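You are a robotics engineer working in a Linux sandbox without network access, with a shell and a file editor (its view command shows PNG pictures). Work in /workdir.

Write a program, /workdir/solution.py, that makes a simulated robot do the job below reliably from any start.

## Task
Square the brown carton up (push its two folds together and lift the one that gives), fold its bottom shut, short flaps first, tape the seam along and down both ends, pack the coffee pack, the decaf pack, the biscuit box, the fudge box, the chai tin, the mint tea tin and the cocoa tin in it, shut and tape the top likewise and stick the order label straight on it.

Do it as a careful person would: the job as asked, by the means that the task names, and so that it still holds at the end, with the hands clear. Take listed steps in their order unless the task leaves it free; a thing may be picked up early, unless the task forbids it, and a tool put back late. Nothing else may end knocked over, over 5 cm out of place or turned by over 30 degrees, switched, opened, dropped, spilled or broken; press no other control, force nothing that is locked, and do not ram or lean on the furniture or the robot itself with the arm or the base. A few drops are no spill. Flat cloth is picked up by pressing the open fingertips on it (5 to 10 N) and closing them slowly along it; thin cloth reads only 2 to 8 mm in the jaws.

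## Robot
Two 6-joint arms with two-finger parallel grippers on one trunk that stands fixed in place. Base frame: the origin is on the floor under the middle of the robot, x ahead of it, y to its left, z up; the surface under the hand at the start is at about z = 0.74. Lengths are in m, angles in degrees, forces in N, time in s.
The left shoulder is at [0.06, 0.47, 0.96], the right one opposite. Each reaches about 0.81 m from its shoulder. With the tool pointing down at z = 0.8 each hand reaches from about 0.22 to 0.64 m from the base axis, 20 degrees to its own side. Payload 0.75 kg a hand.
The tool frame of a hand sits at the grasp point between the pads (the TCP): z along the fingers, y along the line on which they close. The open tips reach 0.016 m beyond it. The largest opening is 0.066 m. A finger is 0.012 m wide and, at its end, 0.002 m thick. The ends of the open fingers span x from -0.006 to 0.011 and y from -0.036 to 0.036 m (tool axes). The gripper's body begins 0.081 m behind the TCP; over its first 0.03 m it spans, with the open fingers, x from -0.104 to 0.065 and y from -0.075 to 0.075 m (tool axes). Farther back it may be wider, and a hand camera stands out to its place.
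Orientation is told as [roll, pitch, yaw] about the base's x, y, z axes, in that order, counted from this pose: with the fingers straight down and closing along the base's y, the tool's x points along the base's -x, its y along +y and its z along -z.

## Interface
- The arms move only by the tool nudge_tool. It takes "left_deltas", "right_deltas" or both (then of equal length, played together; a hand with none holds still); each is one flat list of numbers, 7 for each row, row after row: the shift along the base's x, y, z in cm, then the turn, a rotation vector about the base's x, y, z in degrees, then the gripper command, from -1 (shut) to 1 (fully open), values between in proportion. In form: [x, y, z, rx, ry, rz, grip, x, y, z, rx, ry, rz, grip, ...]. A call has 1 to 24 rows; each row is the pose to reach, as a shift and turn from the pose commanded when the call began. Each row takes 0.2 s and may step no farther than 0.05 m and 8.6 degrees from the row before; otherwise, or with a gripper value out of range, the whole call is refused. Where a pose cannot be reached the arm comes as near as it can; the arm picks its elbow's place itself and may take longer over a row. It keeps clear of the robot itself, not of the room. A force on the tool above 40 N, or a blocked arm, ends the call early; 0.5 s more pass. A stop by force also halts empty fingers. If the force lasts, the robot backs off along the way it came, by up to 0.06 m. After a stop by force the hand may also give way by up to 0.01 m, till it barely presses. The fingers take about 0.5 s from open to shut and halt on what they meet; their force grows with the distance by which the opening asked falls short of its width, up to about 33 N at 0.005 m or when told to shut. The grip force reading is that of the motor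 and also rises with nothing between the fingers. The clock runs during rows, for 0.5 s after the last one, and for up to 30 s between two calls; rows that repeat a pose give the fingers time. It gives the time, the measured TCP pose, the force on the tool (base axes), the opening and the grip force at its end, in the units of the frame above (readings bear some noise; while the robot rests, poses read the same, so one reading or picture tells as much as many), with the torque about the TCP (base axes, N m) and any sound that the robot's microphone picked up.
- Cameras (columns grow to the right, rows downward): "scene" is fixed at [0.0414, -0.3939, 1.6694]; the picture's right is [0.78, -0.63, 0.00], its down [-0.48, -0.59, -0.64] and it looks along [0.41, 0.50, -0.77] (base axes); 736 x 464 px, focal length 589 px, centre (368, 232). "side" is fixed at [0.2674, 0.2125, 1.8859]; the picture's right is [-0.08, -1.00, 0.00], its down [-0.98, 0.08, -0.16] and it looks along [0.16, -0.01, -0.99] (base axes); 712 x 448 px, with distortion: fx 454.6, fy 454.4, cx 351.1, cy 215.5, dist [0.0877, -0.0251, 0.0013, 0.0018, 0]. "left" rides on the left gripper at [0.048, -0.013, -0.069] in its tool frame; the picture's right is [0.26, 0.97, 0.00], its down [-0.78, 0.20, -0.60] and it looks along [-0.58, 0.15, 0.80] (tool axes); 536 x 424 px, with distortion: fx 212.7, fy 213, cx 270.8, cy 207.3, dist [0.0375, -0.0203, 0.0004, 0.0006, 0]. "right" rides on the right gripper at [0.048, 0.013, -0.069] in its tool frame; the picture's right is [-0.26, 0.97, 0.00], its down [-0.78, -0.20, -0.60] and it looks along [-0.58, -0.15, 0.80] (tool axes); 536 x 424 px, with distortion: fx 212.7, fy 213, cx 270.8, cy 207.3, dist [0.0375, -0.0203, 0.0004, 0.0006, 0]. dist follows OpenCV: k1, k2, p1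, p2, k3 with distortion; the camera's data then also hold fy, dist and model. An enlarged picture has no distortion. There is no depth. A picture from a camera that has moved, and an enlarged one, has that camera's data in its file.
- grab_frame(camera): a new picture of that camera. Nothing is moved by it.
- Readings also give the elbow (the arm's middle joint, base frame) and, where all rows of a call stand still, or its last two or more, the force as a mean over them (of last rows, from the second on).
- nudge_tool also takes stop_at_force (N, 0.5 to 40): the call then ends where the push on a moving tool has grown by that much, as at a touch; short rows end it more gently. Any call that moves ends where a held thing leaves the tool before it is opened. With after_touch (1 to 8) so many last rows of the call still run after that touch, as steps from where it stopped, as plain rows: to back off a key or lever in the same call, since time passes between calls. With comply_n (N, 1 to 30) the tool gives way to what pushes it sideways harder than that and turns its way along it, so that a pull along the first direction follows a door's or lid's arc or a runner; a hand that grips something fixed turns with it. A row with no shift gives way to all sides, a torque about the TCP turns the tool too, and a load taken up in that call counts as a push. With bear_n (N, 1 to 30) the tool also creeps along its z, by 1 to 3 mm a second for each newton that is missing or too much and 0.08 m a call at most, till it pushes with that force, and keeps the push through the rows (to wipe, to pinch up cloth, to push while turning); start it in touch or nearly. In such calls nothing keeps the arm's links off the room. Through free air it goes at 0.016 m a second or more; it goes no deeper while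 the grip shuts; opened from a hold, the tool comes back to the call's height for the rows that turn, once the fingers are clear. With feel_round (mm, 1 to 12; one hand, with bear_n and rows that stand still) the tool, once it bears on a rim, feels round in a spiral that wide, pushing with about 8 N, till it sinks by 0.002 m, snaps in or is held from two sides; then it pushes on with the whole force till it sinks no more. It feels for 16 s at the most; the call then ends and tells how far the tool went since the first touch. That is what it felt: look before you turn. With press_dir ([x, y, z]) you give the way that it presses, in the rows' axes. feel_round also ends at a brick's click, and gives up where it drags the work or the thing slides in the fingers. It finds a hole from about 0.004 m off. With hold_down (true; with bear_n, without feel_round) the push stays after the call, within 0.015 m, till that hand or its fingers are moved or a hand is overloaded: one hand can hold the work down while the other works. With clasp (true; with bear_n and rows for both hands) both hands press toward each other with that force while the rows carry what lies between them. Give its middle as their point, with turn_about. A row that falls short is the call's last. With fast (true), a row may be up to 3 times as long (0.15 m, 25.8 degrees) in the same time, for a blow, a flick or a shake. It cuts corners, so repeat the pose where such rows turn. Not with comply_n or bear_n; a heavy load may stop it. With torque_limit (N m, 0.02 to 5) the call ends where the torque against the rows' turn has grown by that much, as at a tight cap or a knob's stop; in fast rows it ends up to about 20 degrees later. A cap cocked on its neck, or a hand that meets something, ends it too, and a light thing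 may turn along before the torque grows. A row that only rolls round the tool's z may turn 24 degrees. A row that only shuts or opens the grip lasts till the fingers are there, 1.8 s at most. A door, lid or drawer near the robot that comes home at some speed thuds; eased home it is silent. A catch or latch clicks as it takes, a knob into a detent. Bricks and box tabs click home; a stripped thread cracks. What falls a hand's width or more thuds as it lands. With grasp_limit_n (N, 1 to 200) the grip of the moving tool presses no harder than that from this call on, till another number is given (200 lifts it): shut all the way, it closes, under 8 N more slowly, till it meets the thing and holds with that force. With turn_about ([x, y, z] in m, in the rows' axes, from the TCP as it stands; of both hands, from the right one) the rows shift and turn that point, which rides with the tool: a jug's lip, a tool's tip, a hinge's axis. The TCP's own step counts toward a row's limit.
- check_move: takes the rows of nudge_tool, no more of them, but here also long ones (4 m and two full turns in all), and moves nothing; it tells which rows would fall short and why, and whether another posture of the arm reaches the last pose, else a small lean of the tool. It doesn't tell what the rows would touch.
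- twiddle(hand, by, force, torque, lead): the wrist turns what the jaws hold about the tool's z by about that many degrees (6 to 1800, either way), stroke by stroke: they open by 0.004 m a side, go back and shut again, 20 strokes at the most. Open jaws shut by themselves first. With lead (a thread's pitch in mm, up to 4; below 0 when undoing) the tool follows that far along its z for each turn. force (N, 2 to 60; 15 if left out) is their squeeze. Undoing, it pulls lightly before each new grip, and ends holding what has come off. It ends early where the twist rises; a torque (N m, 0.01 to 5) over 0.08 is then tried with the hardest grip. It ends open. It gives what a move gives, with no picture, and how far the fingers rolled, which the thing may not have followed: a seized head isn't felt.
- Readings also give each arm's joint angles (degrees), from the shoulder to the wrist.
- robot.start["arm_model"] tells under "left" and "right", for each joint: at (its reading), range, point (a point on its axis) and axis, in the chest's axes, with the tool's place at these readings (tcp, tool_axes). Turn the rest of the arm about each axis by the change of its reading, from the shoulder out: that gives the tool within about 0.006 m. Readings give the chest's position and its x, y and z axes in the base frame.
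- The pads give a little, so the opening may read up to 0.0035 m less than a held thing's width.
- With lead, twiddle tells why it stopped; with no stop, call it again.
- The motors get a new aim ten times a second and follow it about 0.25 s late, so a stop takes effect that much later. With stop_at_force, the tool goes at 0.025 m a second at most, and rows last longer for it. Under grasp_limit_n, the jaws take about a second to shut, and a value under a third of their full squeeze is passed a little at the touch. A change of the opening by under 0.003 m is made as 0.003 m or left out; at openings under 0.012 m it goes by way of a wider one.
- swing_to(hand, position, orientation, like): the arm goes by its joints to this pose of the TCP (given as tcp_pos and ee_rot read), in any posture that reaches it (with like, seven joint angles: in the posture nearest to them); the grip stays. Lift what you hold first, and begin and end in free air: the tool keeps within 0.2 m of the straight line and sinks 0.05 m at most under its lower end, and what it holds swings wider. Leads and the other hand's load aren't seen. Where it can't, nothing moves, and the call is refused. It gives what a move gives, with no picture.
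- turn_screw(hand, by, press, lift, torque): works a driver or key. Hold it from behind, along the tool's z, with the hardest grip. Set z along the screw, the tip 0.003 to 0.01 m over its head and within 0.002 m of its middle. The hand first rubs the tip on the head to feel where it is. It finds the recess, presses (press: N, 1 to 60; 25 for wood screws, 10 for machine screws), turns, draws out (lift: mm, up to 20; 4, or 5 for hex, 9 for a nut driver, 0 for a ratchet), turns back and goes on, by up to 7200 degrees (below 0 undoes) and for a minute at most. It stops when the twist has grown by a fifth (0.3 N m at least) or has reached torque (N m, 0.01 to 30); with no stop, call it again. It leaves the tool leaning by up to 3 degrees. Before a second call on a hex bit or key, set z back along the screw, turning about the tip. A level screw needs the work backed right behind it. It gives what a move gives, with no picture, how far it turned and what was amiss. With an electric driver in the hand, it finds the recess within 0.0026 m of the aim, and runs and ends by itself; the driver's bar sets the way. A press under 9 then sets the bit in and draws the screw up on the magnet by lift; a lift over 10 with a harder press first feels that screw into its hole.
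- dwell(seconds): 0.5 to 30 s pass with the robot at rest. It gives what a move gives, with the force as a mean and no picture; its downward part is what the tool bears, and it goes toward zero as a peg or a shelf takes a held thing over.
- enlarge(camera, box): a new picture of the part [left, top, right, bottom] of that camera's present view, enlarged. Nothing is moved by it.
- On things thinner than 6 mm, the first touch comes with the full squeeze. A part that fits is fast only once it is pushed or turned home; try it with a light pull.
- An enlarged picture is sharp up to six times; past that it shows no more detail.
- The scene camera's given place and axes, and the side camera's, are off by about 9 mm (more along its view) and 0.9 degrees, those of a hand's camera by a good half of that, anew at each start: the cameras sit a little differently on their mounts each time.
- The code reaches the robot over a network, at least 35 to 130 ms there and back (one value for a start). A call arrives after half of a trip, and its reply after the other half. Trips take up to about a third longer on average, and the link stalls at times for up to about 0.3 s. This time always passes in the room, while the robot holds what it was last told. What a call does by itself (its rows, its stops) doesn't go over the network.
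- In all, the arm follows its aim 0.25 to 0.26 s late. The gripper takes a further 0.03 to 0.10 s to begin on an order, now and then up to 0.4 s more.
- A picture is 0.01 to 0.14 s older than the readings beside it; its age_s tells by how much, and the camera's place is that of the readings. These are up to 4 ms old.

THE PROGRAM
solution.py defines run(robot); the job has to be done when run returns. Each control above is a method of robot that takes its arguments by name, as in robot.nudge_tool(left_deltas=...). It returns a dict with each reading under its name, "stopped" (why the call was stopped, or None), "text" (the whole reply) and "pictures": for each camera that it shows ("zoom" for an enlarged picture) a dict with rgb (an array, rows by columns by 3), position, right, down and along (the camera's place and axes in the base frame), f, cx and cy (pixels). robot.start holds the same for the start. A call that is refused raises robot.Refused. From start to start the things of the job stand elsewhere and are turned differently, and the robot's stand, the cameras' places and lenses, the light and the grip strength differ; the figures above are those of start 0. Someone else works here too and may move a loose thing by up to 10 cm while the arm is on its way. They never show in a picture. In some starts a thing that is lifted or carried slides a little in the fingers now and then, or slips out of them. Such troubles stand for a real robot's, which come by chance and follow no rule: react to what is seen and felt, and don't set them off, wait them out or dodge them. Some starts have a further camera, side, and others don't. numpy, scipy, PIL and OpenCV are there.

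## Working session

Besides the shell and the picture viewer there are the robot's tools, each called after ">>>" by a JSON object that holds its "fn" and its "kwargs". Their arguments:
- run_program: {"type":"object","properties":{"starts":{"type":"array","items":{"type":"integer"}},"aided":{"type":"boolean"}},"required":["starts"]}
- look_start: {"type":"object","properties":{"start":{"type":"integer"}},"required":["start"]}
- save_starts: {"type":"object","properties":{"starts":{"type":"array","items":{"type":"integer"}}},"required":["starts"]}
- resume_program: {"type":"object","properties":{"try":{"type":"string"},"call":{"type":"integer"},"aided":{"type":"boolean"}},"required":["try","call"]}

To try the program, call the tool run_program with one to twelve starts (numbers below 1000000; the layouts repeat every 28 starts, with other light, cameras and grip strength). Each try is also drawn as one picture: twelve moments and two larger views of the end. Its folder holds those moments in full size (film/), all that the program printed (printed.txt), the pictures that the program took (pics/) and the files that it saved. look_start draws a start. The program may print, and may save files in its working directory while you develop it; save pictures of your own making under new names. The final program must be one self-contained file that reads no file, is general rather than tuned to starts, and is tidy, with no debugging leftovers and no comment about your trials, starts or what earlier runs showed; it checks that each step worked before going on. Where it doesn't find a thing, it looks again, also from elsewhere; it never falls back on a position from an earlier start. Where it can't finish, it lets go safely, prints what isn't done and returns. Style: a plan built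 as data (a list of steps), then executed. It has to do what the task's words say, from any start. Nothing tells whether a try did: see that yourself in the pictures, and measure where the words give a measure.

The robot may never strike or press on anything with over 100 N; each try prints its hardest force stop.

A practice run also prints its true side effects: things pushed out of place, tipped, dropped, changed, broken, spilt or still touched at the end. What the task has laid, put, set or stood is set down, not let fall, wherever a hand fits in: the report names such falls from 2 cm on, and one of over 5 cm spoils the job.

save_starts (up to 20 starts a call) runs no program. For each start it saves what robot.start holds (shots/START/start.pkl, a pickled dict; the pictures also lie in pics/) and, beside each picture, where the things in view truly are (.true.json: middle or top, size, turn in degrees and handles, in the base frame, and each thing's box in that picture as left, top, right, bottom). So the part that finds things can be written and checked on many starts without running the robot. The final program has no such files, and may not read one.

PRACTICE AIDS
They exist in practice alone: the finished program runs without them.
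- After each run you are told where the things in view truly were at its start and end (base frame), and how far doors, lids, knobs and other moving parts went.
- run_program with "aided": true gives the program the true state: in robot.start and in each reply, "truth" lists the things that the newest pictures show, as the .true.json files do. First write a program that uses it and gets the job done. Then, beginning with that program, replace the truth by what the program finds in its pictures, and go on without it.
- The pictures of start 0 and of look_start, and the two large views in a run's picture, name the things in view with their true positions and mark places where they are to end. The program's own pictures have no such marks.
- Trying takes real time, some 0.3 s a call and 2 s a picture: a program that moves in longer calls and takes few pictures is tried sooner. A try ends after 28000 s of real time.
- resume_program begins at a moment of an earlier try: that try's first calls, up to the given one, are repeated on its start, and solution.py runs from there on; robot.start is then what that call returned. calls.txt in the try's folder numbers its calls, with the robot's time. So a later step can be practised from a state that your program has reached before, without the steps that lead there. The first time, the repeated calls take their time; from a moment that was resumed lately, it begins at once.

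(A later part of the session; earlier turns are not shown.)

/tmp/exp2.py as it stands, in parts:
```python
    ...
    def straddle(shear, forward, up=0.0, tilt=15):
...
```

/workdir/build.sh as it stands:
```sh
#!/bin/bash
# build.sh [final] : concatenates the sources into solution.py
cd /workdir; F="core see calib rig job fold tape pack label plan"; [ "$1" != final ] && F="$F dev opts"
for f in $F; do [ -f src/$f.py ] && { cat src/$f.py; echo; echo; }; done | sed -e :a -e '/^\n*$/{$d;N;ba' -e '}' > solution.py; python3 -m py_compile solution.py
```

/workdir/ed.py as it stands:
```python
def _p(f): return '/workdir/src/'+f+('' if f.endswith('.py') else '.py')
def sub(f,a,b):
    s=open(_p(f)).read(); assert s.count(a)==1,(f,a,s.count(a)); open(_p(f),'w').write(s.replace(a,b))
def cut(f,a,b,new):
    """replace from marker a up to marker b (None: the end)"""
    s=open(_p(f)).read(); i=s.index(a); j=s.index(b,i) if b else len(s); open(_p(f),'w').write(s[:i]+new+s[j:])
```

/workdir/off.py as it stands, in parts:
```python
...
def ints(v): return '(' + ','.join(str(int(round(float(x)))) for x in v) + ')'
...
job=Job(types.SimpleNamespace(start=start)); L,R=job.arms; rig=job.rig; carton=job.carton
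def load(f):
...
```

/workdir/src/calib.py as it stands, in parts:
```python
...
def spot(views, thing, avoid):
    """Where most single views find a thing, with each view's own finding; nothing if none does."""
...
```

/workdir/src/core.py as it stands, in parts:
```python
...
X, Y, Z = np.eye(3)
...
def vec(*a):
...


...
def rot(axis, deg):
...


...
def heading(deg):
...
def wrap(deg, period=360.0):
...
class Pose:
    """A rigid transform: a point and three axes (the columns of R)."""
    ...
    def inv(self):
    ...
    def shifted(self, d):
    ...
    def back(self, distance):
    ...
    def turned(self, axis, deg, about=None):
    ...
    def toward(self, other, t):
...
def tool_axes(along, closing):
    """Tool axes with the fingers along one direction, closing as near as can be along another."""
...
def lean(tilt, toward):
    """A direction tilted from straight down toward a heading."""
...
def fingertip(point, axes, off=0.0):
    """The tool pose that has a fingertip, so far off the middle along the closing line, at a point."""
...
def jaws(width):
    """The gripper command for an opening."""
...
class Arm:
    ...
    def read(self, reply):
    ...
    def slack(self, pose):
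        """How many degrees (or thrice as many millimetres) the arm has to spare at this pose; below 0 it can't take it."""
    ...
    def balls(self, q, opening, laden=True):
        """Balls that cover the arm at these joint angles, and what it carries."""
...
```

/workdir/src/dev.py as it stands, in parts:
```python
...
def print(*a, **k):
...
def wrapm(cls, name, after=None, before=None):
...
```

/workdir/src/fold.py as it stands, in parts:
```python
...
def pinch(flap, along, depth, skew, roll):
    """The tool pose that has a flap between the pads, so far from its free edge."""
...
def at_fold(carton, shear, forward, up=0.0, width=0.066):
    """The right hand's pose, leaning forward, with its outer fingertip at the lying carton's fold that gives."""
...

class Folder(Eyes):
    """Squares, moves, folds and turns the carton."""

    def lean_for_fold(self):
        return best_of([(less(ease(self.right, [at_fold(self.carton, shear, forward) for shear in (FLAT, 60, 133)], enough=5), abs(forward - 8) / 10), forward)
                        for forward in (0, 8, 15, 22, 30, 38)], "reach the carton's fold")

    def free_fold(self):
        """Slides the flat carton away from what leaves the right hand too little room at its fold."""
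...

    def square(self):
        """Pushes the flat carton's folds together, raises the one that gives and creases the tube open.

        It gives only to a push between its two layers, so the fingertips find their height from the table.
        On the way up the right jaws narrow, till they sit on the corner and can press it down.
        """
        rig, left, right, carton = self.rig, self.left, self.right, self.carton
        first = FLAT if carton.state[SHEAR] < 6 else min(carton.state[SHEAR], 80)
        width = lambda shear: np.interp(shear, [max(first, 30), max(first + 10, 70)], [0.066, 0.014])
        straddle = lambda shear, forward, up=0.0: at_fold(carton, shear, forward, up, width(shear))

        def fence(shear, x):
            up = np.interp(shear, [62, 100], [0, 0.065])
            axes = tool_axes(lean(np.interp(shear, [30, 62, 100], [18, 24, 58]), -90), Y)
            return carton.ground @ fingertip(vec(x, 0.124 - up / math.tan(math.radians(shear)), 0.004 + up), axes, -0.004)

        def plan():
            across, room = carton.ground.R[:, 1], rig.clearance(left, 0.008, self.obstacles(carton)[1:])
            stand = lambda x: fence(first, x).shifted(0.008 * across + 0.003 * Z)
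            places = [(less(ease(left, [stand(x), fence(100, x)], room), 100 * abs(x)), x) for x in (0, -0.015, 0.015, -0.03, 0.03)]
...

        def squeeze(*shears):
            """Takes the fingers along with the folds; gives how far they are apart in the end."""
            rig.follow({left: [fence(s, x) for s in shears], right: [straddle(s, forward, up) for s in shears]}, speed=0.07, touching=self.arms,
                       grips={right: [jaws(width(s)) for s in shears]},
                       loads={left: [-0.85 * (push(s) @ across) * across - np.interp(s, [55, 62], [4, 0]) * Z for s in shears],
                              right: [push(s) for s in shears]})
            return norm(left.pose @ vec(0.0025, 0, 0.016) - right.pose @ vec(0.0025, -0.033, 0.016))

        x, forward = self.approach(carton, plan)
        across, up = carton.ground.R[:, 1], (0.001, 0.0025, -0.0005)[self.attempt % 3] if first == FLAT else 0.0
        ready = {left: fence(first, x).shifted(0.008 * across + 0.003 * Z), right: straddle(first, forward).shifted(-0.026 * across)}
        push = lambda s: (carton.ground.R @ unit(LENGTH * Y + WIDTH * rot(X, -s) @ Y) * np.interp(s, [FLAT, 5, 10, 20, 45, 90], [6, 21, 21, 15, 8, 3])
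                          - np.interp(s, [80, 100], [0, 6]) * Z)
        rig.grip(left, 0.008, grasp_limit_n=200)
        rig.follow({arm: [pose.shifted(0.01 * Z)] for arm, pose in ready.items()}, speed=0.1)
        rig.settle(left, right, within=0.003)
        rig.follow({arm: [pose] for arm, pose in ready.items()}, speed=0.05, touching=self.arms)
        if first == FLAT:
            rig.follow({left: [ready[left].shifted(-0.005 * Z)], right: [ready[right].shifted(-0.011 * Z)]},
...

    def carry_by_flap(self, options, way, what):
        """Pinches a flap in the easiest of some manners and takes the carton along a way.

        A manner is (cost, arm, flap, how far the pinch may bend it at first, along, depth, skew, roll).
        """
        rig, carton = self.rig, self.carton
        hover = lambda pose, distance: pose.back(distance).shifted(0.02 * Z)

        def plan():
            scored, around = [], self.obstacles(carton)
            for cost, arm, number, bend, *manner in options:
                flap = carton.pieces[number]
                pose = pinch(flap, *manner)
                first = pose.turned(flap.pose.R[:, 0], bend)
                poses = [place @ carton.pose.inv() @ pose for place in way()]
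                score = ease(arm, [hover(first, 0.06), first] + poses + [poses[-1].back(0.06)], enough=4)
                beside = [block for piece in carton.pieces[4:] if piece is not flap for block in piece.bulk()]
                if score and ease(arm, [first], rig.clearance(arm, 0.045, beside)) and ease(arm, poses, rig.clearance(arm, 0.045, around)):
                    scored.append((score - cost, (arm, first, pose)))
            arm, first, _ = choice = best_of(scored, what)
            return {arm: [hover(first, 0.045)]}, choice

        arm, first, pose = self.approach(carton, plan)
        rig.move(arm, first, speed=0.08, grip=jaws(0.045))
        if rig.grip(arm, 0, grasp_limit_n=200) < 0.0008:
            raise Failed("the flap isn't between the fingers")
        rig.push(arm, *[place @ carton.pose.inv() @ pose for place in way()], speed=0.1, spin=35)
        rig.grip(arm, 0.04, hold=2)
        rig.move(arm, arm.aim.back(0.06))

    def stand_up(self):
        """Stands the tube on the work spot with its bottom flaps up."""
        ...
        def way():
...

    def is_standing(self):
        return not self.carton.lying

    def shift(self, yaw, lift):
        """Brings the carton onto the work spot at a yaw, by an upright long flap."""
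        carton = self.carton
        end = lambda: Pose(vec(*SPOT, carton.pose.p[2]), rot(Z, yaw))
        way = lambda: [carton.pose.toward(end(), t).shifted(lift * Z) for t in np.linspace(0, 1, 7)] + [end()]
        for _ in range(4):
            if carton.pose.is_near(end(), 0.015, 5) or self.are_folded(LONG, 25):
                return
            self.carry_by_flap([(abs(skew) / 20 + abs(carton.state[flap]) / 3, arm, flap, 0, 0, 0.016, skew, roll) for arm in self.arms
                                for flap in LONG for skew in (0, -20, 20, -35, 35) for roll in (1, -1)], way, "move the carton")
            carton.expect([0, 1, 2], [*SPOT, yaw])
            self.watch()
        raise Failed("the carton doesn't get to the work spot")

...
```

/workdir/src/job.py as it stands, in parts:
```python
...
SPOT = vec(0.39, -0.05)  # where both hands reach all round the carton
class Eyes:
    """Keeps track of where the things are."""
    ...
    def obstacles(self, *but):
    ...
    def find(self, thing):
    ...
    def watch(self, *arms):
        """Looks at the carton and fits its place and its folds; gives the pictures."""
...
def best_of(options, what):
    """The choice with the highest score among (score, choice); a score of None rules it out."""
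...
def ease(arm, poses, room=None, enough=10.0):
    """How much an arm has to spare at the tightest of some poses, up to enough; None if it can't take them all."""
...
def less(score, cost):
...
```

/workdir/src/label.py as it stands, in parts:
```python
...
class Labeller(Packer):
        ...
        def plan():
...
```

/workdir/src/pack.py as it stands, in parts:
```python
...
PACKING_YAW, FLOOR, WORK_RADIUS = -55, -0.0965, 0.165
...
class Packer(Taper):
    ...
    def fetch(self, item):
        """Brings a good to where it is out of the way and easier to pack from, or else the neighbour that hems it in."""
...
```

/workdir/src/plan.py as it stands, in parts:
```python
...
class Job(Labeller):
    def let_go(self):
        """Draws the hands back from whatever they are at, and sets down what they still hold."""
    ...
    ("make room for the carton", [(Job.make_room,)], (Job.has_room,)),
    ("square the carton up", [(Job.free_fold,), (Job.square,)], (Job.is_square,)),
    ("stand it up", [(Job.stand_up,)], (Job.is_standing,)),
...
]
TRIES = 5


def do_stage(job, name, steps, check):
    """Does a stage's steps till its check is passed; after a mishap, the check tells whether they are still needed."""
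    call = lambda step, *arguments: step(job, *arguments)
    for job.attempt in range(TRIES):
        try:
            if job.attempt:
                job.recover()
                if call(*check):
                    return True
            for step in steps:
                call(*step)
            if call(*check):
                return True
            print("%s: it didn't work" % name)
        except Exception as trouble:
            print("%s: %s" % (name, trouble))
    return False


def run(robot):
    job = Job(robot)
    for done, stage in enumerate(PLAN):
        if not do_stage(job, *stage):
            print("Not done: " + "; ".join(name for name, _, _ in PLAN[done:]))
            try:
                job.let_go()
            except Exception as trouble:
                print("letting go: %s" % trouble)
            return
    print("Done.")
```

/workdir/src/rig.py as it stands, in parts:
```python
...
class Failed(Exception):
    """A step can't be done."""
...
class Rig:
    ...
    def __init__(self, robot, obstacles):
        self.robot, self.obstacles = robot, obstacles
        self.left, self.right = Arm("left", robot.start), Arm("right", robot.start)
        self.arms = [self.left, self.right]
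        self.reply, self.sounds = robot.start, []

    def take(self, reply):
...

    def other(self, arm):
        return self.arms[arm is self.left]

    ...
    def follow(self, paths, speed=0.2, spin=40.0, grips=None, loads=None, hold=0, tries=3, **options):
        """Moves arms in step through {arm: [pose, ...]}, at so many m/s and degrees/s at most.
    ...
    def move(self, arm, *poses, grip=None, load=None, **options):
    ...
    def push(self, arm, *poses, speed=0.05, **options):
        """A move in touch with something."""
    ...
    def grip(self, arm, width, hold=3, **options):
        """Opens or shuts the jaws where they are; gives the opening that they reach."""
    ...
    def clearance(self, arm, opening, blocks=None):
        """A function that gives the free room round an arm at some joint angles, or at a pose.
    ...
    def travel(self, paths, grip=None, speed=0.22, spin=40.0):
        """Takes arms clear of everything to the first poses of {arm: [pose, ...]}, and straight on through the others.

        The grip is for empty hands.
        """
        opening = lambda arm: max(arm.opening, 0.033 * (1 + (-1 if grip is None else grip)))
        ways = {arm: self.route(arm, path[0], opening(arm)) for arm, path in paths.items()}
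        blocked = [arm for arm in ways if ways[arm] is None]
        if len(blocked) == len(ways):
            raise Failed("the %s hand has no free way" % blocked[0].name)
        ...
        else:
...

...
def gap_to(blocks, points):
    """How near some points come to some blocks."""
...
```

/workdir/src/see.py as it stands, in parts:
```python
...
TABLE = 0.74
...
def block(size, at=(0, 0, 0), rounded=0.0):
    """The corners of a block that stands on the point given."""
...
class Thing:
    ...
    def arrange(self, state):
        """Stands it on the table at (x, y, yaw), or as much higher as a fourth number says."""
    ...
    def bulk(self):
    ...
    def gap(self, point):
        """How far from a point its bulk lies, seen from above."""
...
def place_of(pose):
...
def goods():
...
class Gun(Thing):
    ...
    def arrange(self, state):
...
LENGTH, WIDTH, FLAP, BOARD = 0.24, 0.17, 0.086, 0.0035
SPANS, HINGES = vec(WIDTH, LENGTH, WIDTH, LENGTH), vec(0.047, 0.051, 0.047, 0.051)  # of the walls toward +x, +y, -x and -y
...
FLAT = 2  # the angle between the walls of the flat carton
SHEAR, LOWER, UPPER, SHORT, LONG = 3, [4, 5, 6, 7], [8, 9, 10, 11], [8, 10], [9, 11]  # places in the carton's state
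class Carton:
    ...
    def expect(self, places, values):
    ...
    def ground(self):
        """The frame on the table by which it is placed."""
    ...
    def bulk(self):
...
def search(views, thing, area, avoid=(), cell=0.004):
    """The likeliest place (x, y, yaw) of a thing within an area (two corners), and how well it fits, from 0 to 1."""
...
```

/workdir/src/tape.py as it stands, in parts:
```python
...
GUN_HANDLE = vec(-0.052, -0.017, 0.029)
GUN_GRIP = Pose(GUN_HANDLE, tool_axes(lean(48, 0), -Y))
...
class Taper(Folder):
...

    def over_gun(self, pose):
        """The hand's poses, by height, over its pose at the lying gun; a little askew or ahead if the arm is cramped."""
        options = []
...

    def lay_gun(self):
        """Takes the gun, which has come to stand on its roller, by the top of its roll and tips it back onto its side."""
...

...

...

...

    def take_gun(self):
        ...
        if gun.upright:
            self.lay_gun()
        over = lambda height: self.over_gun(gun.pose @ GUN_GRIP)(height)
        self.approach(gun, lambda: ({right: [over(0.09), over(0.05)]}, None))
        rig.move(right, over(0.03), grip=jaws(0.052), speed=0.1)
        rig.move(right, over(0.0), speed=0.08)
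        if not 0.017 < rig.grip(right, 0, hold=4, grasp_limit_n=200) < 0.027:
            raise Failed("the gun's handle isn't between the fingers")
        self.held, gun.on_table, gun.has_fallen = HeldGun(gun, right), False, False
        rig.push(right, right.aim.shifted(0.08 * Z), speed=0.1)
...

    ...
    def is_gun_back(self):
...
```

```bash
cd /workdir && cat > lay.py <<'E'
from off import *
LAY={}
for n in range(28):
    T={}
    for f in glob.glob(f'/workdir/shots/{n}/pics/*.true.json'):
        d=json.load(open(f))
        for t in (d if isinstance(d,list) else d.get('things',d)): T[t['name']]=t
    LAY[n]=T
def setup(n):
    T=LAY[n]; i=T.get('brown carton inside'); 
    if 'brown carton' in T: c=T['brown carton']; p=vec(*c['centre'][:2]); yaw=c['yaw']+90
    else: yaw=i['yaw']+90; p=vec(*i['top'][:2])+0.045*heading(yaw)[:2]
    carton.lying=True; carton.arrange(np.r_[p,yaw,FLAT,np.zeros(8)])
    for t in job.things:
        t.on_table=True
        tr=next((v for k,v in T.items() if k.endswith(t.name)),None)
        if tr: t.arrange([*tr['centre'][:2],tr['yaw']+(90 if t is job.label else 0)])
        else: t.state=t.pose=None
    job.gun_home=job.gun.state
E
cat > /tmp/a.py <<'E'
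from lay import *
def fence(shear, x):
    up = np.interp(shear, [62, 100], [0, 0.065])
    axes = tool_axes(lean(np.interp(shear, [30, 62, 100], [18, 24, 58]), -90), Y)
    return carton.ground @ fingertip(vec(x, 0.124 - up / math.tan(math.radians(shear)), 0.004 + up), axes, -0.004)
class Stop(Exception): pass
def approach(s,t,plan):
    r=plan(); raise Stop(r)
Eyes.approach=approach
for n in range(28):
    setup(n)
    f=max(min(L.slack(fence(FLAT,d)),L.slack(fence(100,d))) for d in (0,-0.015,0.015,-0.03,0.03))
    g=max(min(R.slack(at_fold(carton,s,fw)) for s in (FLAT,60,133)) for fw in (0,8,15,22,30,38))
    hand = lambda across, up: at_fold(carton, FLAT, job.lean_for_fold(), up).shifted(across * carton.ground.R[:, 1])
    lack = 0.003 - rig.clearance(R, 0.066, job.obstacles(carton)[1:])(hand(-0.026, 0))
    carton.expect(SHEAR,88)
    for t in job.goods.values(): t.on_table=False
    try: job.stand_up()
    except Stop as s: u=s.args[0][1][0].name[0]
    except Failed: u='-'
    S=lambda t: t.state is not None and ints(t.state*vec(1000,1000,1))
    print(n,ints(carton.state[:3]*vec(1000,1000,1)),'fence %d fold %d lack %d'%(f,g,1000*lack),u,'gun',S(job.gun),'label',S(job.label))
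E
./py /tmp/a.py
```

```text
0 (450,115,0) fence 32 fold 9 lack -115 r gun False label (695,-270,0)
1 (408,33,12) fence 22 fold 25 lack -108 r gun False label (730,-256,28)
2 (438,-18,1) fence 29 fold 28 lack -98 r gun False label (686,-296,-16)
3 (382,-42,-3) fence 29 fold 22 lack -125 r gun False label (700,-373,6)
4 (400,-85,0) fence 27 fold 27 lack -111 r gun False label (645,-470,0)
5 (404,20,22) fence 15 fold 25 lack -51 r gun False label (686,-288,20)
6 (500,-35,0) fence 21 fold 23 lack -111 r gun False label (745,-420,0)
7 (432,75,4) fence 29 fold 14 lack -115 r gun False label (725,-273,-26)
8 (364,62,3) fence 22 fold 24 lack -114 r gun False label (641,-274,15)
9 (413,19,-1) fence 30 fold 26 lack -121 r gun False label (730,-354,14)
10 (450,115,0) fence 32 fold 9 lack -115 r gun False label (695,-270,0)
11 (450,-85,0) fence 22 fold 32 lack -111 r gun False label (695,-470,0)
12 (404,-45,3) fence 28 fold 29 lack -122 r gun False label (758,-345,-17)
13 (450,15,0) fence 30 fold 21 lack -111 r gun False label (695,-370,0)
14 (400,65,0) fence 28 fold 17 lack -111 r gun False label (645,-320,0)
15 (450,-85,0) fence 22 fold 32 lack -111 r gun False label (695,-470,0)
16 (416,36,-17) fence 28 fold 15 lack -93 r gun False label (643,-274,0)
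17 (465,18,-7) fence 27 fold 17 lack -90 r gun False label (645,-320,0)
18 (418,-34,11) fence 27 fold 30 lack -117 r gun False label (747,-357,20)
19 (449,-39,-16) fence 20 fold 18 lack -125 r gun False label (678,-324,5)
20 (485,17,2) fence 28 fold 16 lack -111 r gun False label (746,-307,10)
21 (450,15,0) fence 30 fold 21 lack -111 r gun False label (695,-370,0)
22 (450,115,0) fence 32 fold 9 lack -115 r gun False label (695,-270,0)
23 (500,65,0) fence 29 fold 8 lack -114 r gun False label (745,-320,0)
24 (459,-54,-25) fence 10 fold 12 lack -110 r gun False label (668,-367,27)
25 (491,-135,-5) fence 4 fold 34 lack -100 r gun False label (695,-470,0)
26 (343,-121,33) fence 2 fold 35 lack -113 r gun False label (774,-486,-2)
27 (450,15,0) fence 30 fold 21 lack -111 r gun False label (695,-370,0)
```

```bash
cd /workdir && python3 - <<'E'
import glob,re
S={}
for f in sorted(glob.glob('runs/*/log.txt')):
    s=open(f).read()
    m=re.search(r'STEP 2\.0 free_fold\s+t=([\d.]+)[\s\S]*?STEP 2\.1 square\s+t=([\d.]+)',s)
    if m:
        n=int(re.search(r'start(\d+)',f)[1]); S.setdefault(n%28,[]).append((n,round(float(m[2])-float(m[1]))))
for k in sorted(S): print(k,[x for x in S[k] if x[1]>4],len(S[k]))
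import pickle
G={}
for f in sorted(glob.glob('runs/*/v*_watch.pkl')):
    n=int(re.search(r'start(\d+)',f)[1])%28
    if n in G: continue
    try: d=pickle.load(open(f,'rb'))
    except Exception: continue
    t=(d.get('truth') or {}).get('red tape gun')
    if t and int(f.split('/v')[1][:4])<200: G[n]=[*t['centre'][:2],t['yaw']]
print(G); pickle.dump(G,open('guns.pkl','wb'))
E
```

```text
1 [(29, 34), (57, 39)] 2
2 [(30, 55), (58, 64)] 2
3 [] 1
4 [] 1
5 [(61, 59)] 1
6 [] 2
7 [(35, 32), (63, 37)] 2
8 [] 1
9 [] 2
10 [] 1
11 [] 1
14 [] 2
17 [(45, 64)] 1
19 [] 1
20 [] 3
21 [] 4
22 [] 1
23 [] 2
{0: [0.464, -0.326, 10.0], 6: [0.514, -0.476, 10.0], 8: [0.414, -0.376, 10.0], 1: [0.464, -0.376, 10.0], 2: [0.414, -0.426, 10.0], 3: [0.414, -0.476, 10.0], 4: [0.414, -0.526, 10.0], 5: [0.414, -0.376, 10.0], 7: [0.415, -0.338, 9.0], 10: [0.464, -0.326, 10.0], 11: [0.464, -0.526, 10.0], 12: [0.414, -0.476, 10.0], 13: [0.464, -0.426, 10.0], 9: [0.464, -0.426, 10.0], 18: [0.414, -0.476, 10.0], 14: [0.414, -0.376, 10.0], 15: [0.464, -0.526, 10.0], 16: [0.414, -0.376, 10.0], 17: [0.414, -0.376, 10.0], 21: [0.464, -0.426, 10.0], 19: [0.414, -0.476, 10.0], 20: [0.464, -0.426, 10.0], 22: [0.464, -0.326, 10.0], 23: [0.514, -0.376, 10.0]}
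```

```bash
cd /workdir && cat > /tmp/e.py <<'E'
from ed import *
cut('fold','class Folder(Eyes):','    def square(self):','''def at_fence(carton, shear, x):
    """The left hand's pose with its fingertips against the lying carton's other fold, so far along it."""
    up = np.interp(shear, [62, 100], [0, 0.065])
    axes = tool_axes(lean(np.interp(shear, [30, 62, 100], [18, 24, 58]), -90), Y)
    return carton.ground @ fingertip(vec(x, 0.124 - up / math.tan(math.radians(shear)), 0.004 + up), axes, -0.004)


def way_up(carton):
    """The poses by which the lying tube comes to stand on the work spot."""
    end = Pose(vec(*SPOT, TABLE + HINGES[1] + FLAP), np.column_stack([Y, X, -Z]))
    half = vec(LENGTH / 2 + BOARD, WIDTH / 2 + BOARD, HINGES[1] + FLAP)
    poses = [carton.pose.toward(end, t) for t in np.linspace(0, 1, 17)]
    return [Pose(vec(*pose.p[:2], TABLE + np.abs(pose.R[2]) @ half + 0.04), pose.R) for pose in poses] + [end]


FENCE_PLACES, FOLD_LEANS = (0, -0.015, 0.015, -0.03, 0.03), (0, 8, 15, 22, 30, 38)


class Folder(Eyes):
    """Squares, moves, folds and turns the carton."""

    def lean_for_fold(self):
        return best_of([(less(ease(self.right, [at_fold(self.carton, shear, forward) for shear in (FLAT, 60, 133)], enough=5), abs(forward - 8) / 10), forward)
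                        for forward in FOLD_LEANS], "reach the carton's fold")

    def spare_at_folds(self):
        """The degrees that the two arms have to spare at the flat carton's folds, and the millimetres of room round the right hand."""
        carton, room = self.carton, self.rig.clearance(self.right, 0.066, self.obstacles(self.carton)[1:])
        left = max(min(self.left.slack(at_fence(carton, shear, x)) for shear in (FLAT, 100)) for x in FENCE_PLACES)
        right = max(min(self.right.slack(at_fold(carton, shear, forward)) for shear in (FLAT, 60, 133)) for forward in FOLD_LEANS)
        return vec(left, right, right > 1 and 1000 * room(at_fold(carton, FLAT, self.lean_for_fold()).shifted(-0.026 * carton.ground.R[:, 1])))

    def handy_place(self):
        """The flat carton's state at a place nearby where it can be squared and stood up; by choice, where it lies."""
        carton, known, across, options = self.carton, self.carton.state, self.carton.ground.R[:2, 1], []
        fixed = [thing.pose @ block(thing.size, thing.foot) for thing in (self.gun, self.label)]
        moves = product((0, 0.03, -0.03, 0.06), np.arange(0, 0.09, 0.008), (0, 0.5, 1))
        for forth, aside, share in moves:
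            carton.arrange(np.r_[known[:2] + forth * X[:2] + aside * across, known[2] * (1 - share), known[3:]])
            spare, stays = self.spare_at_folds(), not (forth or aside or share)
            if np.all(spare > 3) and (stays or gap_to(carton.bulk(), np.vstack(fixed)) > 0):
                options.append((np.minimum(spare, (16, 6, 14)).sum() - math.hypot(forth, aside) / 0.01 - abs(share * known[2]) / 8 + 99 * stays, carton.state))
            if stays and options and self.can_stand(known):
                return known
        place = next((state for _, state in sorted(options, key=lambda option: -option[0])[:30] if self.can_stand(state)), known)
        carton.arrange(known)
        return place

    def can_stand(self, state):
        """Whether the carton could be stood up once it is squared from this state."""
        self.carton.arrange(np.where(np.arange(12) == SHEAR, 88, state))
        can = any(self.holds_to_stand())
        self.carton.arrange(state)
        return can

    def free_folds(self):
        """Slides the flat carton, under a fingertip of each hand, to a handy place."""
        rig, left, right, carton = self.rig, self.left, self.right, self.carton
        place = self.handy_place() if carton.state[SHEAR] < 6 else carton.state
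        if np.all(place == carton.state):
            return
        moves = lambda: [carton.ground.toward(Pose(vec(*place[:2], TABLE), rot(Z, place[2])), t) @ carton.ground.inv() for t in np.linspace(0, 1, 4)]
        for item in self.goods.values():
            if gap_to(carton.bulk(), np.vstack([move.inv() @ item.pose @ block(item.size) for move in moves()])) < 0.005:
                self.fetch(item)
        hands = lambda up: {left: at_fence(carton, FLAT, 0.02).shifted(carton.ground.R @ vec(0, -0.07, 0.006 + up)),
                            right: at_fold(carton, FLAT, self.lean_for_fold(), 0.004 + up).shifted(0.07 * carton.ground.R[:, 1])}
        self.approach(carton, lambda: ({arm: [pose] for arm, pose in hands(0.066).items()}, None))
        rig.follow({arm: [pose] for arm, pose in hands(0.012).items()}, speed=0.05, grips={left: jaws(0.008)}, grasp_limit_n=200)
        rig.follow({arm: [move @ pose for move in moves()] for arm, pose in hands(0).items()}, speed=0.04,
                   loads=dict.fromkeys(self.arms, -4 * Z), touching=self.arms)
        rig.follow({arm: [arm.aim.shifted(0.07 * Z)] for arm in self.arms})
        carton.arrange(place)
        self.watch()

''')
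cut('fold','''        def fence(shear, x):''','''        def squeeze(''','''        fence = partial(at_fence, carton)
        stand = lambda x: fence(first, x).shifted(0.008 * carton.ground.R[:, 1] + 0.003 * Z)

        def places():
            room = rig.clearance(left, 0.008, self.obstacles(carton)[1:])
            return [(less(ease(left, [stand(x), fence(100, x)], room), 100 * abs(x)), x) for x in FENCE_PLACES]

        def plan():
            x, forward, across = best_of(places(), "hold the carton's fold"), self.lean_for_fold(), carton.ground.R[:, 1]
            return {left: [stand(x).shifted(0.075 * Z)], right: [straddle(first, forward).shifted(0.07 * Z - 0.026 * across)]}, (x, forward)

''')
sub('fold','''straddle = lambda shear, forward, up=0.0: at_fold(carton, shear, forward, up, width(shear))

        fence''','''straddle = lambda shear, forward, up=0.0: at_fold(carton, shear, forward, up, width(shear))
        fence''')
sub('fold','''        x, forward = self.approach(carton, plan)
''','''        for item in sorted(self.goods.values(), key=lambda item: item.gap(stand(0).p))[:2]:
            if all(score is None for score, _ in places()):
                self.fetch(item)
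        x, forward = self.approach(carton, plan)
''')
sub('fold','''ready = {left: fence(first, x).shifted(0.008 * across + 0.003 * Z), right''','''ready = {left: stand(x), right''')
cut('fold','    def carry_by_flap(','    def is_standing(','''    def holds(self, manners, way):
        """The free ways to pinch a flap and take the carton through some poses: (score, (arm, first pose, pose, the hand's way)).

        A manner is (cost, arm, flap, how far the pinch may bend it at first, along, depth, skew, roll).
        """
        rig, carton, blocks = self.rig, self.carton, self.obstacles(self.carton)
        for cost, arm, number, bend, *manner in manners:
            flap = carton.pieces[number]
            pose = pinch(flap, *manner)
            first, poses = pose.turned(flap.pose.R[:, 0], bend), [place @ carton.pose.inv() @ pose for place in way]
            score = ease(arm, [first.back(0.06).shifted(0.02 * Z), first] + poses + [poses[-1].back(0.06)], enough=4)
            beside = [block for piece in carton.pieces[4:] if piece is not flap for block in piece.bulk()]
            if score and ease(arm, [first], rig.clearance(arm, 0.045, beside)) and ease(arm, poses, rig.clearance(arm, 0.045, blocks)):
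                yield score - cost, (arm, first, pose)

    def carry_by_flap(self, holds, way, what):
        """Pinches a flap by the best of the holds that one function gives, and takes the carton along the way that another gives."""
        rig, carton = self.rig, self.carton

        def plan():
            arm, first, _ = choice = best_of(holds(), what)
            return {arm: [first.back(0.045).shifted(0.02 * Z)]}, choice

        arm, first, pose = self.approach(carton, plan)
        rig.move(arm, first, speed=0.08, grip=jaws(0.045))
        if rig.grip(arm, 0, grasp_limit_n=200) < 0.0008:
            raise Failed("the flap isn't between the fingers")
        rig.push(arm, *[place @ carton.pose.inv() @ pose for place in way()], speed=0.1, spin=35)
        rig.grip(arm, 0.04, hold=2)
        rig.move(arm, arm.aim.back(0.06))

    def holds_to_stand(self):
        return self.holds([(abs(skew - 30) / 10 + 80 * along - bend / 4, arm, LOWER[1], bend, -arm.side * along, 0.012, -arm.side * skew, roll)
                           for arm, bend, along, skew, roll in product(self.arms, (0, -8, -14), (0, 0.025, 0.06), (30, 45), (1, -1))], way_up(self.carton))

    def stand_up(self):
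        """Stands the tube on the work spot with its bottom flaps up."""
        carton = self.carton
        self.carry_by_flap(self.holds_to_stand, partial(way_up, carton), "stand the carton up")
        carton.lying = False
        carton.arrange(np.r_[SPOT, 90, 90, np.zeros(8)])
        self.watch()

''')
sub('fold','''            self.carry_by_flap([(abs(skew) / 20 + abs(carton.state[flap]) / 3, arm, flap, 0, 0, 0.016, skew, roll) for arm in self.arms
                                for flap in LONG for skew in (0, -20, 20, -35, 35) for roll in (1, -1)], way, "move the carton")
''','''            manners = [(abs(skew) / 20 + abs(carton.state[flap]) / 3, arm, flap, 0, 0, 0.016, skew, roll)
                       for arm, flap, skew, roll in product(self.arms, LONG, (0, -20, 20, -35, 35), (1, -1))]
            self.carry_by_flap(lambda: self.holds(manners, way()), way, "move the carton")
''')
sub('fold',"(score, (arm, first pose, pose, the hand's way))","(score, (arm, first pose, pose))")
sub('plan','Job.free_fold,','Job.free_folds,')
# time limit for each attempt
sub('rig','''        self.reply, self.sounds = robot.start, []
''','''        self.reply, self.sounds, self.deadline = robot.start, [], math.inf
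''')
sub('rig','''    def other(self, arm):''','''    def allow(self, seconds):
        """Sets how long the arms may go on with what comes next."""
        self.deadline = self.reply["time"] + seconds

    def other(self, arm):''')
sub('rig','''        opening = lambda arm: max(arm.opening,''','''        if self.reply["time"] > self.deadline:
            raise Failed("it takes too long")
        opening = lambda arm: max(arm.opening,''')
sub('plan','''        try:
            if job.attempt:''','''        job.rig.allow(PATIENCE)
        try:
            if job.attempt:''')
sub('plan','TRIES = 5\n','TRIES, PATIENCE = 5, 450  # how often a stage is tried, and for how many seconds each time\n')
sub('plan','''            try:
                job.let_go()''','''            job.rig.allow(PATIENCE)
            try:
                job.let_go()''')
E
./py /tmp/e.py && cat >> lay.py <<'E'
GUNS=pickle.load(open('/workdir/guns.pkl','rb')); GUNS.update({24:[0.414,-0.476,10],25:[0.464,-0.526,10],26:[0.414,-0.576,10],27:[0.464,-0.426,10]})
_setup=setup
def setup(n):
    _setup(n); job.gun.arrange(GUNS[n]); job.gun_home=job.gun.state
E
cat > /tmp/a.py <<'E'
from lay import *
for n in range(28):
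    setup(n)
    for t in job.goods.values():
        if t.pose is None or t.gap(SPOT)<WORK_RADIUS: t.arrange([0.4,0.5,0])
    k=carton.state; sp=job.spare_at_folds(); t0=time.time(); p=job.handy_place(); dt=time.time()-t0
    assert np.all(carton.state==k)
    carton.arrange(p)
    print(n,ints(k[:3]*vec(1000,1000,1)),ints(sp),'' if np.all(p==k) else '-> %s %s'%(ints((p-k)[:3]*vec(1000,1000,1)),ints(job.spare_at_folds())),'%.1f'%dt)
E
./py /tmp/a.py
```

```text
0 (450,115,0) (32,9,21)  0.1
1 (408,33,12) (22,26,-1) -> (-5,23,0) (21,21,15) 1.2
2 (438,-18,1) (29,28,-11) -> (-1,32,-1) (30,22,14) 1.2
3 (382,-42,-3) (30,22,21)  0.0
4 (400,-85,0) (28,27,20)  0.0
5 (404,20,22) (16,26,-15) -> (60,0,0) (23,23,16) 1.2
6 (500,-35,0) (21,24,20)  0.1
7 (432,75,4) (30,14,-6) -> (-2,32,0) (29,10,17) 1.1
8 (364,62,3) (22,24,21)  0.1
9 (413,19,-1) (31,26,31)  0.1
10 (450,115,0) (32,9,21)  0.0
11 (450,-85,0) (22,33,20)  0.0
12 (404,-45,3) (29,30,10)  0.0
13 (450,15,0) (30,21,20)  0.1
14 (400,65,0) (29,17,20)  0.1
15 (450,-85,0) (22,33,20)  0.0
16 (416,36,-17) (29,16,23)  0.0
17 (465,18,-7) (28,17,-16) -> (5,40,0) (30,12,13) 1.3
18 (418,-34,11) (28,31,13)  0.1
19 (449,-39,-16) (20,18,38)  0.0
20 (485,17,2) (29,17,15)  0.1
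21 (450,15,0) (30,21,20)  0.1
22 (450,115,0) (32,9,21)  0.1
23 (500,65,0) (30,9,21)  0.1
24 (459,-54,-25) (10,12,44)  0.0
25 (491,-135,-5) (5,34,-16) -> (-27,40,0) (17,30,16) 1.2
26 (343,-121,33) (3,35,54) -> (0,0,-33) (27,22,42) 1.4
27 (450,15,0) (30,21,20)  0.1
```

```bash
cd /workdir && cat > /tmp/e.py <<'E'
from ed import *
cut('fold','''        fixed = [thing.pose @ block(thing.size, thing.foot)''','''                options.append(''','''        outline = lambda: np.linspace(carton.corners, np.roll(carton.corners, 1, 1), 5).reshape(-1, 3)
        for forth, aside, share in product((0, 0.03, -0.03, 0.06), np.arange(0, 0.09, 0.008), (0, 0.5, 1)):
            carton.arrange(np.r_[known[:2] + forth * X[:2] + aside * across, known[2] * (1 - share), known[3:]])
            spare, stays = self.spare_at_folds(), not (forth or aside or share)
            if np.all(spare > (6, 3, 3)) and (stays or gap_to(self.gun.bulk() + self.label.bulk(), outline()) > 0.005):
''')
sub('fold'," - abs(share * known[2]) / 8 + 99 * stays, carton.state))"," - abs(share * known[2]) / 8, carton.state))")
cut('tape','    def over_gun(self, pose):','    def lay_gun(self):','''    def ways_to_gun(self, pose):
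        """The hand's poses, by height, over its pose at the lying gun, as they are or a little askew or ahead: (score, poses)."""
        for twist, ahead in product(range(-12, 13, 2), (0, 0.005, 0.01, 0.015)):
            over = lambda height, low=pose.turned(Z, twist).shifted(ahead * X): low.shifted(height * Z)
            yield less(ease(self.right, [over(0.09), over(0)], enough=4), abs(twist) / 5 + ahead / 0.008), over

    def over_gun(self, pose):
        return best_of(self.ways_to_gun(pose), "reach the gun")

    def can_take_gun(self):
        """Whether the hand gets at the lying gun's handle, and the gun lies clear of the carton."""
        pose, room = self.gun.pose @ GUN_GRIP, self.rig.clearance(self.right, 0.052, self.obstacles(self.gun)[1:])
        return any(score is not None and room(over(0)) > 0.003 for score, over in self.ways_to_gun(pose))

    def drag_gun(self):
        """Takes the gun by its handle in whatever way the hand gets at it, and draws it toward its place."""
        rig, right, gun = self.rig, self.right, self.gun

        def ways():
            """The gun's free ways, with what they cost: it turns early or late, wholly or in part, and goes over what it can't go round."""
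            blocks, miss, t = self.obstacles(gun)[1:], wrap(self.gun_home - gun.state), np.linspace(0, 1, 9)
            for share, late, lift in product((1, 0.7, 0.4), (1, 2, 0.5), (0.003, 0.085)):
                places = gun.state + miss * np.column_stack([t ** (1 / late), t ** (1 / late), share * t ** late])
                way = [Pose(vec(x, y, TABLE + lift), rot(Z, yaw)) for x, y, yaw in places]
                gaps = [min(gap_to(blocks, [pose @ ball[:3]]) - ball[3] for ball in gun.balls) for pose in way]
                if min(gaps) > min(0.005, gaps[0] - 0.004):
                    yield 8 * (1 - share) + 60 * lift - min(np.mean(gaps), 0.04) / 0.02, [gun.pose, *way, way[-1].shifted(-lift * Z)]

        def plan():
            options, room = [], rig.clearance(right, 0.052, self.obstacles(gun)[1:])
            for (cost, way), back, tilt, roll in product(ways(), (0, 0.04, 0.08), (48, 25, 0, -20), (1, -1)):
                grip = Pose(GUN_HANDLE - back * X, tool_axes(lean(tilt, 0), roll * Y))
                hand = [(way[0] @ grip).shifted(0.06 * Z)] + [pose @ grip for pose in way] + [(way[-1] @ grip).shifted(0.07 * Z)]
                if ease(right, hand) and (back == 0 or way[1].p[2] < TABLE + 0.01):
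                    options.append((less(ease(right, hand, room, 6), cost + back / 0.02), (grip, hand)))
            grip, hand = best_of(options, "reach the gun")
            return {right: hand[:1]}, (grip, hand)

        grip, (_, _, *hand, away) = self.approach(gun, plan)
        rig.move(right, (gun.pose @ grip).shifted(0.03 * Z), gun.pose @ grip, grip=jaws(0.052), speed=0.08)
        self.grip_gun()
        rig.push(right, *hand[1:], spin=20)
        rig.grip(right, 0.052)
        rig.move(right, away, grip=1)
        gun.arrange(place_of(hand[-1] @ grip.inv()))
        self.find(gun)

    def grip_gun(self):
        if not 0.017 < self.rig.grip(self.right, 0, hold=4, grasp_limit_n=200) < 0.027:
            raise Failed("the gun's handle isn't between the fingers")

''')
sub('tape','''        if not 0.017 < rig.grip(right, 0, hold=4, grasp_limit_n=200) < 0.027:
            raise Failed("the gun's handle isn't between the fingers")
        self.held''','''        self.grip_gun()
        self.held''')
sub('tape','''            self.lay_gun()
        over =''','''            self.lay_gun()
        for _ in range(3):
            if not self.can_take_gun():
                self.drag_gun()
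        over =''')
E
./py /tmp/e.py && cat > /tmp/a.py <<'E'
from lay import *
class Stop(Exception): pass
def approach(s,t,plan):
    r=plan(); raise Stop(r)
Eyes.approach=approach
def shut():
    carton.lying=False; carton.arrange(np.r_[SPOT,-20,90,[90]*4,90,53,90,53])
    for t in job.goods.values(): t.on_table=False
for n in range(28):
    setup(n); shut()
    if not job.can_take_gun(): print('cannot take',n)
setup(24); shut(); gun=job.gun
for yaw in range(-180,180,30):
    s=''
    for x,y in ((0.3,-0.45),(0.35,-0.35),(0.45,-0.35),(0.45,-0.5),(0.55,-0.46),(0.56,-0.25),(0.6,-0.58)):
        gun.arrange([x,y,yaw]); 
        if gap_to(job.obstacles(gun)[1:],gun.pose@gun.balls[:,:3])<0.02: s+='%16s'%'x'; continue
        r=''; t0=time.time()
        for k in range(3):
            if job.can_take_gun(): r+='T'; break
            try: job.drag_gun()
            except Stop as e:
                grip,hand=e.args[0][1]; r+='%s%d '%('L' if hand[3].p[2]>0.8 else 'd',1000*(GUN_HANDLE-grip.p)[0]); gun.arrange(place_of(hand[-2]@grip.inv()))
            except Failed: r+='F'; break
        s+='%16s'%(r+' %.0fs'%(time.time()-t0))
    print('%4d'%yaw,s)
E
./py /tmp/a.py
```

```text
-180                x            T 0s               x         d0 T 1s               x         L0 T 0s         d0 T 1s
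-150                x            T 0s         d0 T 1s         d0 T 2s               x         d0 T 0s         d0 T 1s
-120             T 0s         d0 T 2s            T 0s            T 0s               x         d0 T 0s               x
 -90             T 0s            T 0s         d0 T 1s            T 0s            T 0s         d0 T 0s         d0 T 1s
 -60          d0 T 1s            T 0s            T 0s            T 0s            T 0s               x            T 0s
 -30          d0 T 0s         d0 T 1s            T 0s            T 0s            T 0s               x            T 0s
   0                x         d0 T 1s            T 0s            T 0s            T 0s               x            T 0s
  30          d0 T 1s            T 0s            T 0s            T 0s               x            T 0s            T 0s
  60             T 0s            T 0s            T 0s            T 0s               x            T 0s            T 0s
  90             T 0s            T 0s            T 0s            T 0s               x         d0 T 1s               x
 120             T 0s            T 0s            T 0s            T 0s         d0 T 1s               x         d0 T 1s
 150             T 0s            T 0s         d0 T 2s            T 0s         d0 T 1s               x         d0 T 1s
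```

```bash
cd /workdir && cat > /tmp/e.py <<'E'
from ed import *
sub('tape','''            if not self.can_take_gun():
                self.drag_gun()''','''            if not (self.is_gun_back() or self.can_take_gun()):
                self.drag_gun()''')
E
./py /tmp/e.py && cp src/opts.py opts_full.py && cat > src/opts.py <<'E'
STOP=(4,0); MOST_FAILS=4; D["verbose"]=0
wrapm(Folder,'handy_place',lambda j,r:print('   handy',ints(j.carton.state[:3]*vec(1000,1000,1)),'->',ints(r[:3]*vec(1000,1000,1)),ints(j.spare_at_folds())))
wrapm(Folder,'free_folds',lambda j,r:print('   freed',ints(j.carton.state[:3]*vec(1000,1000,1)),ints(j.spare_at_folds())))
E
./build.sh
```

```text
(no output)
```

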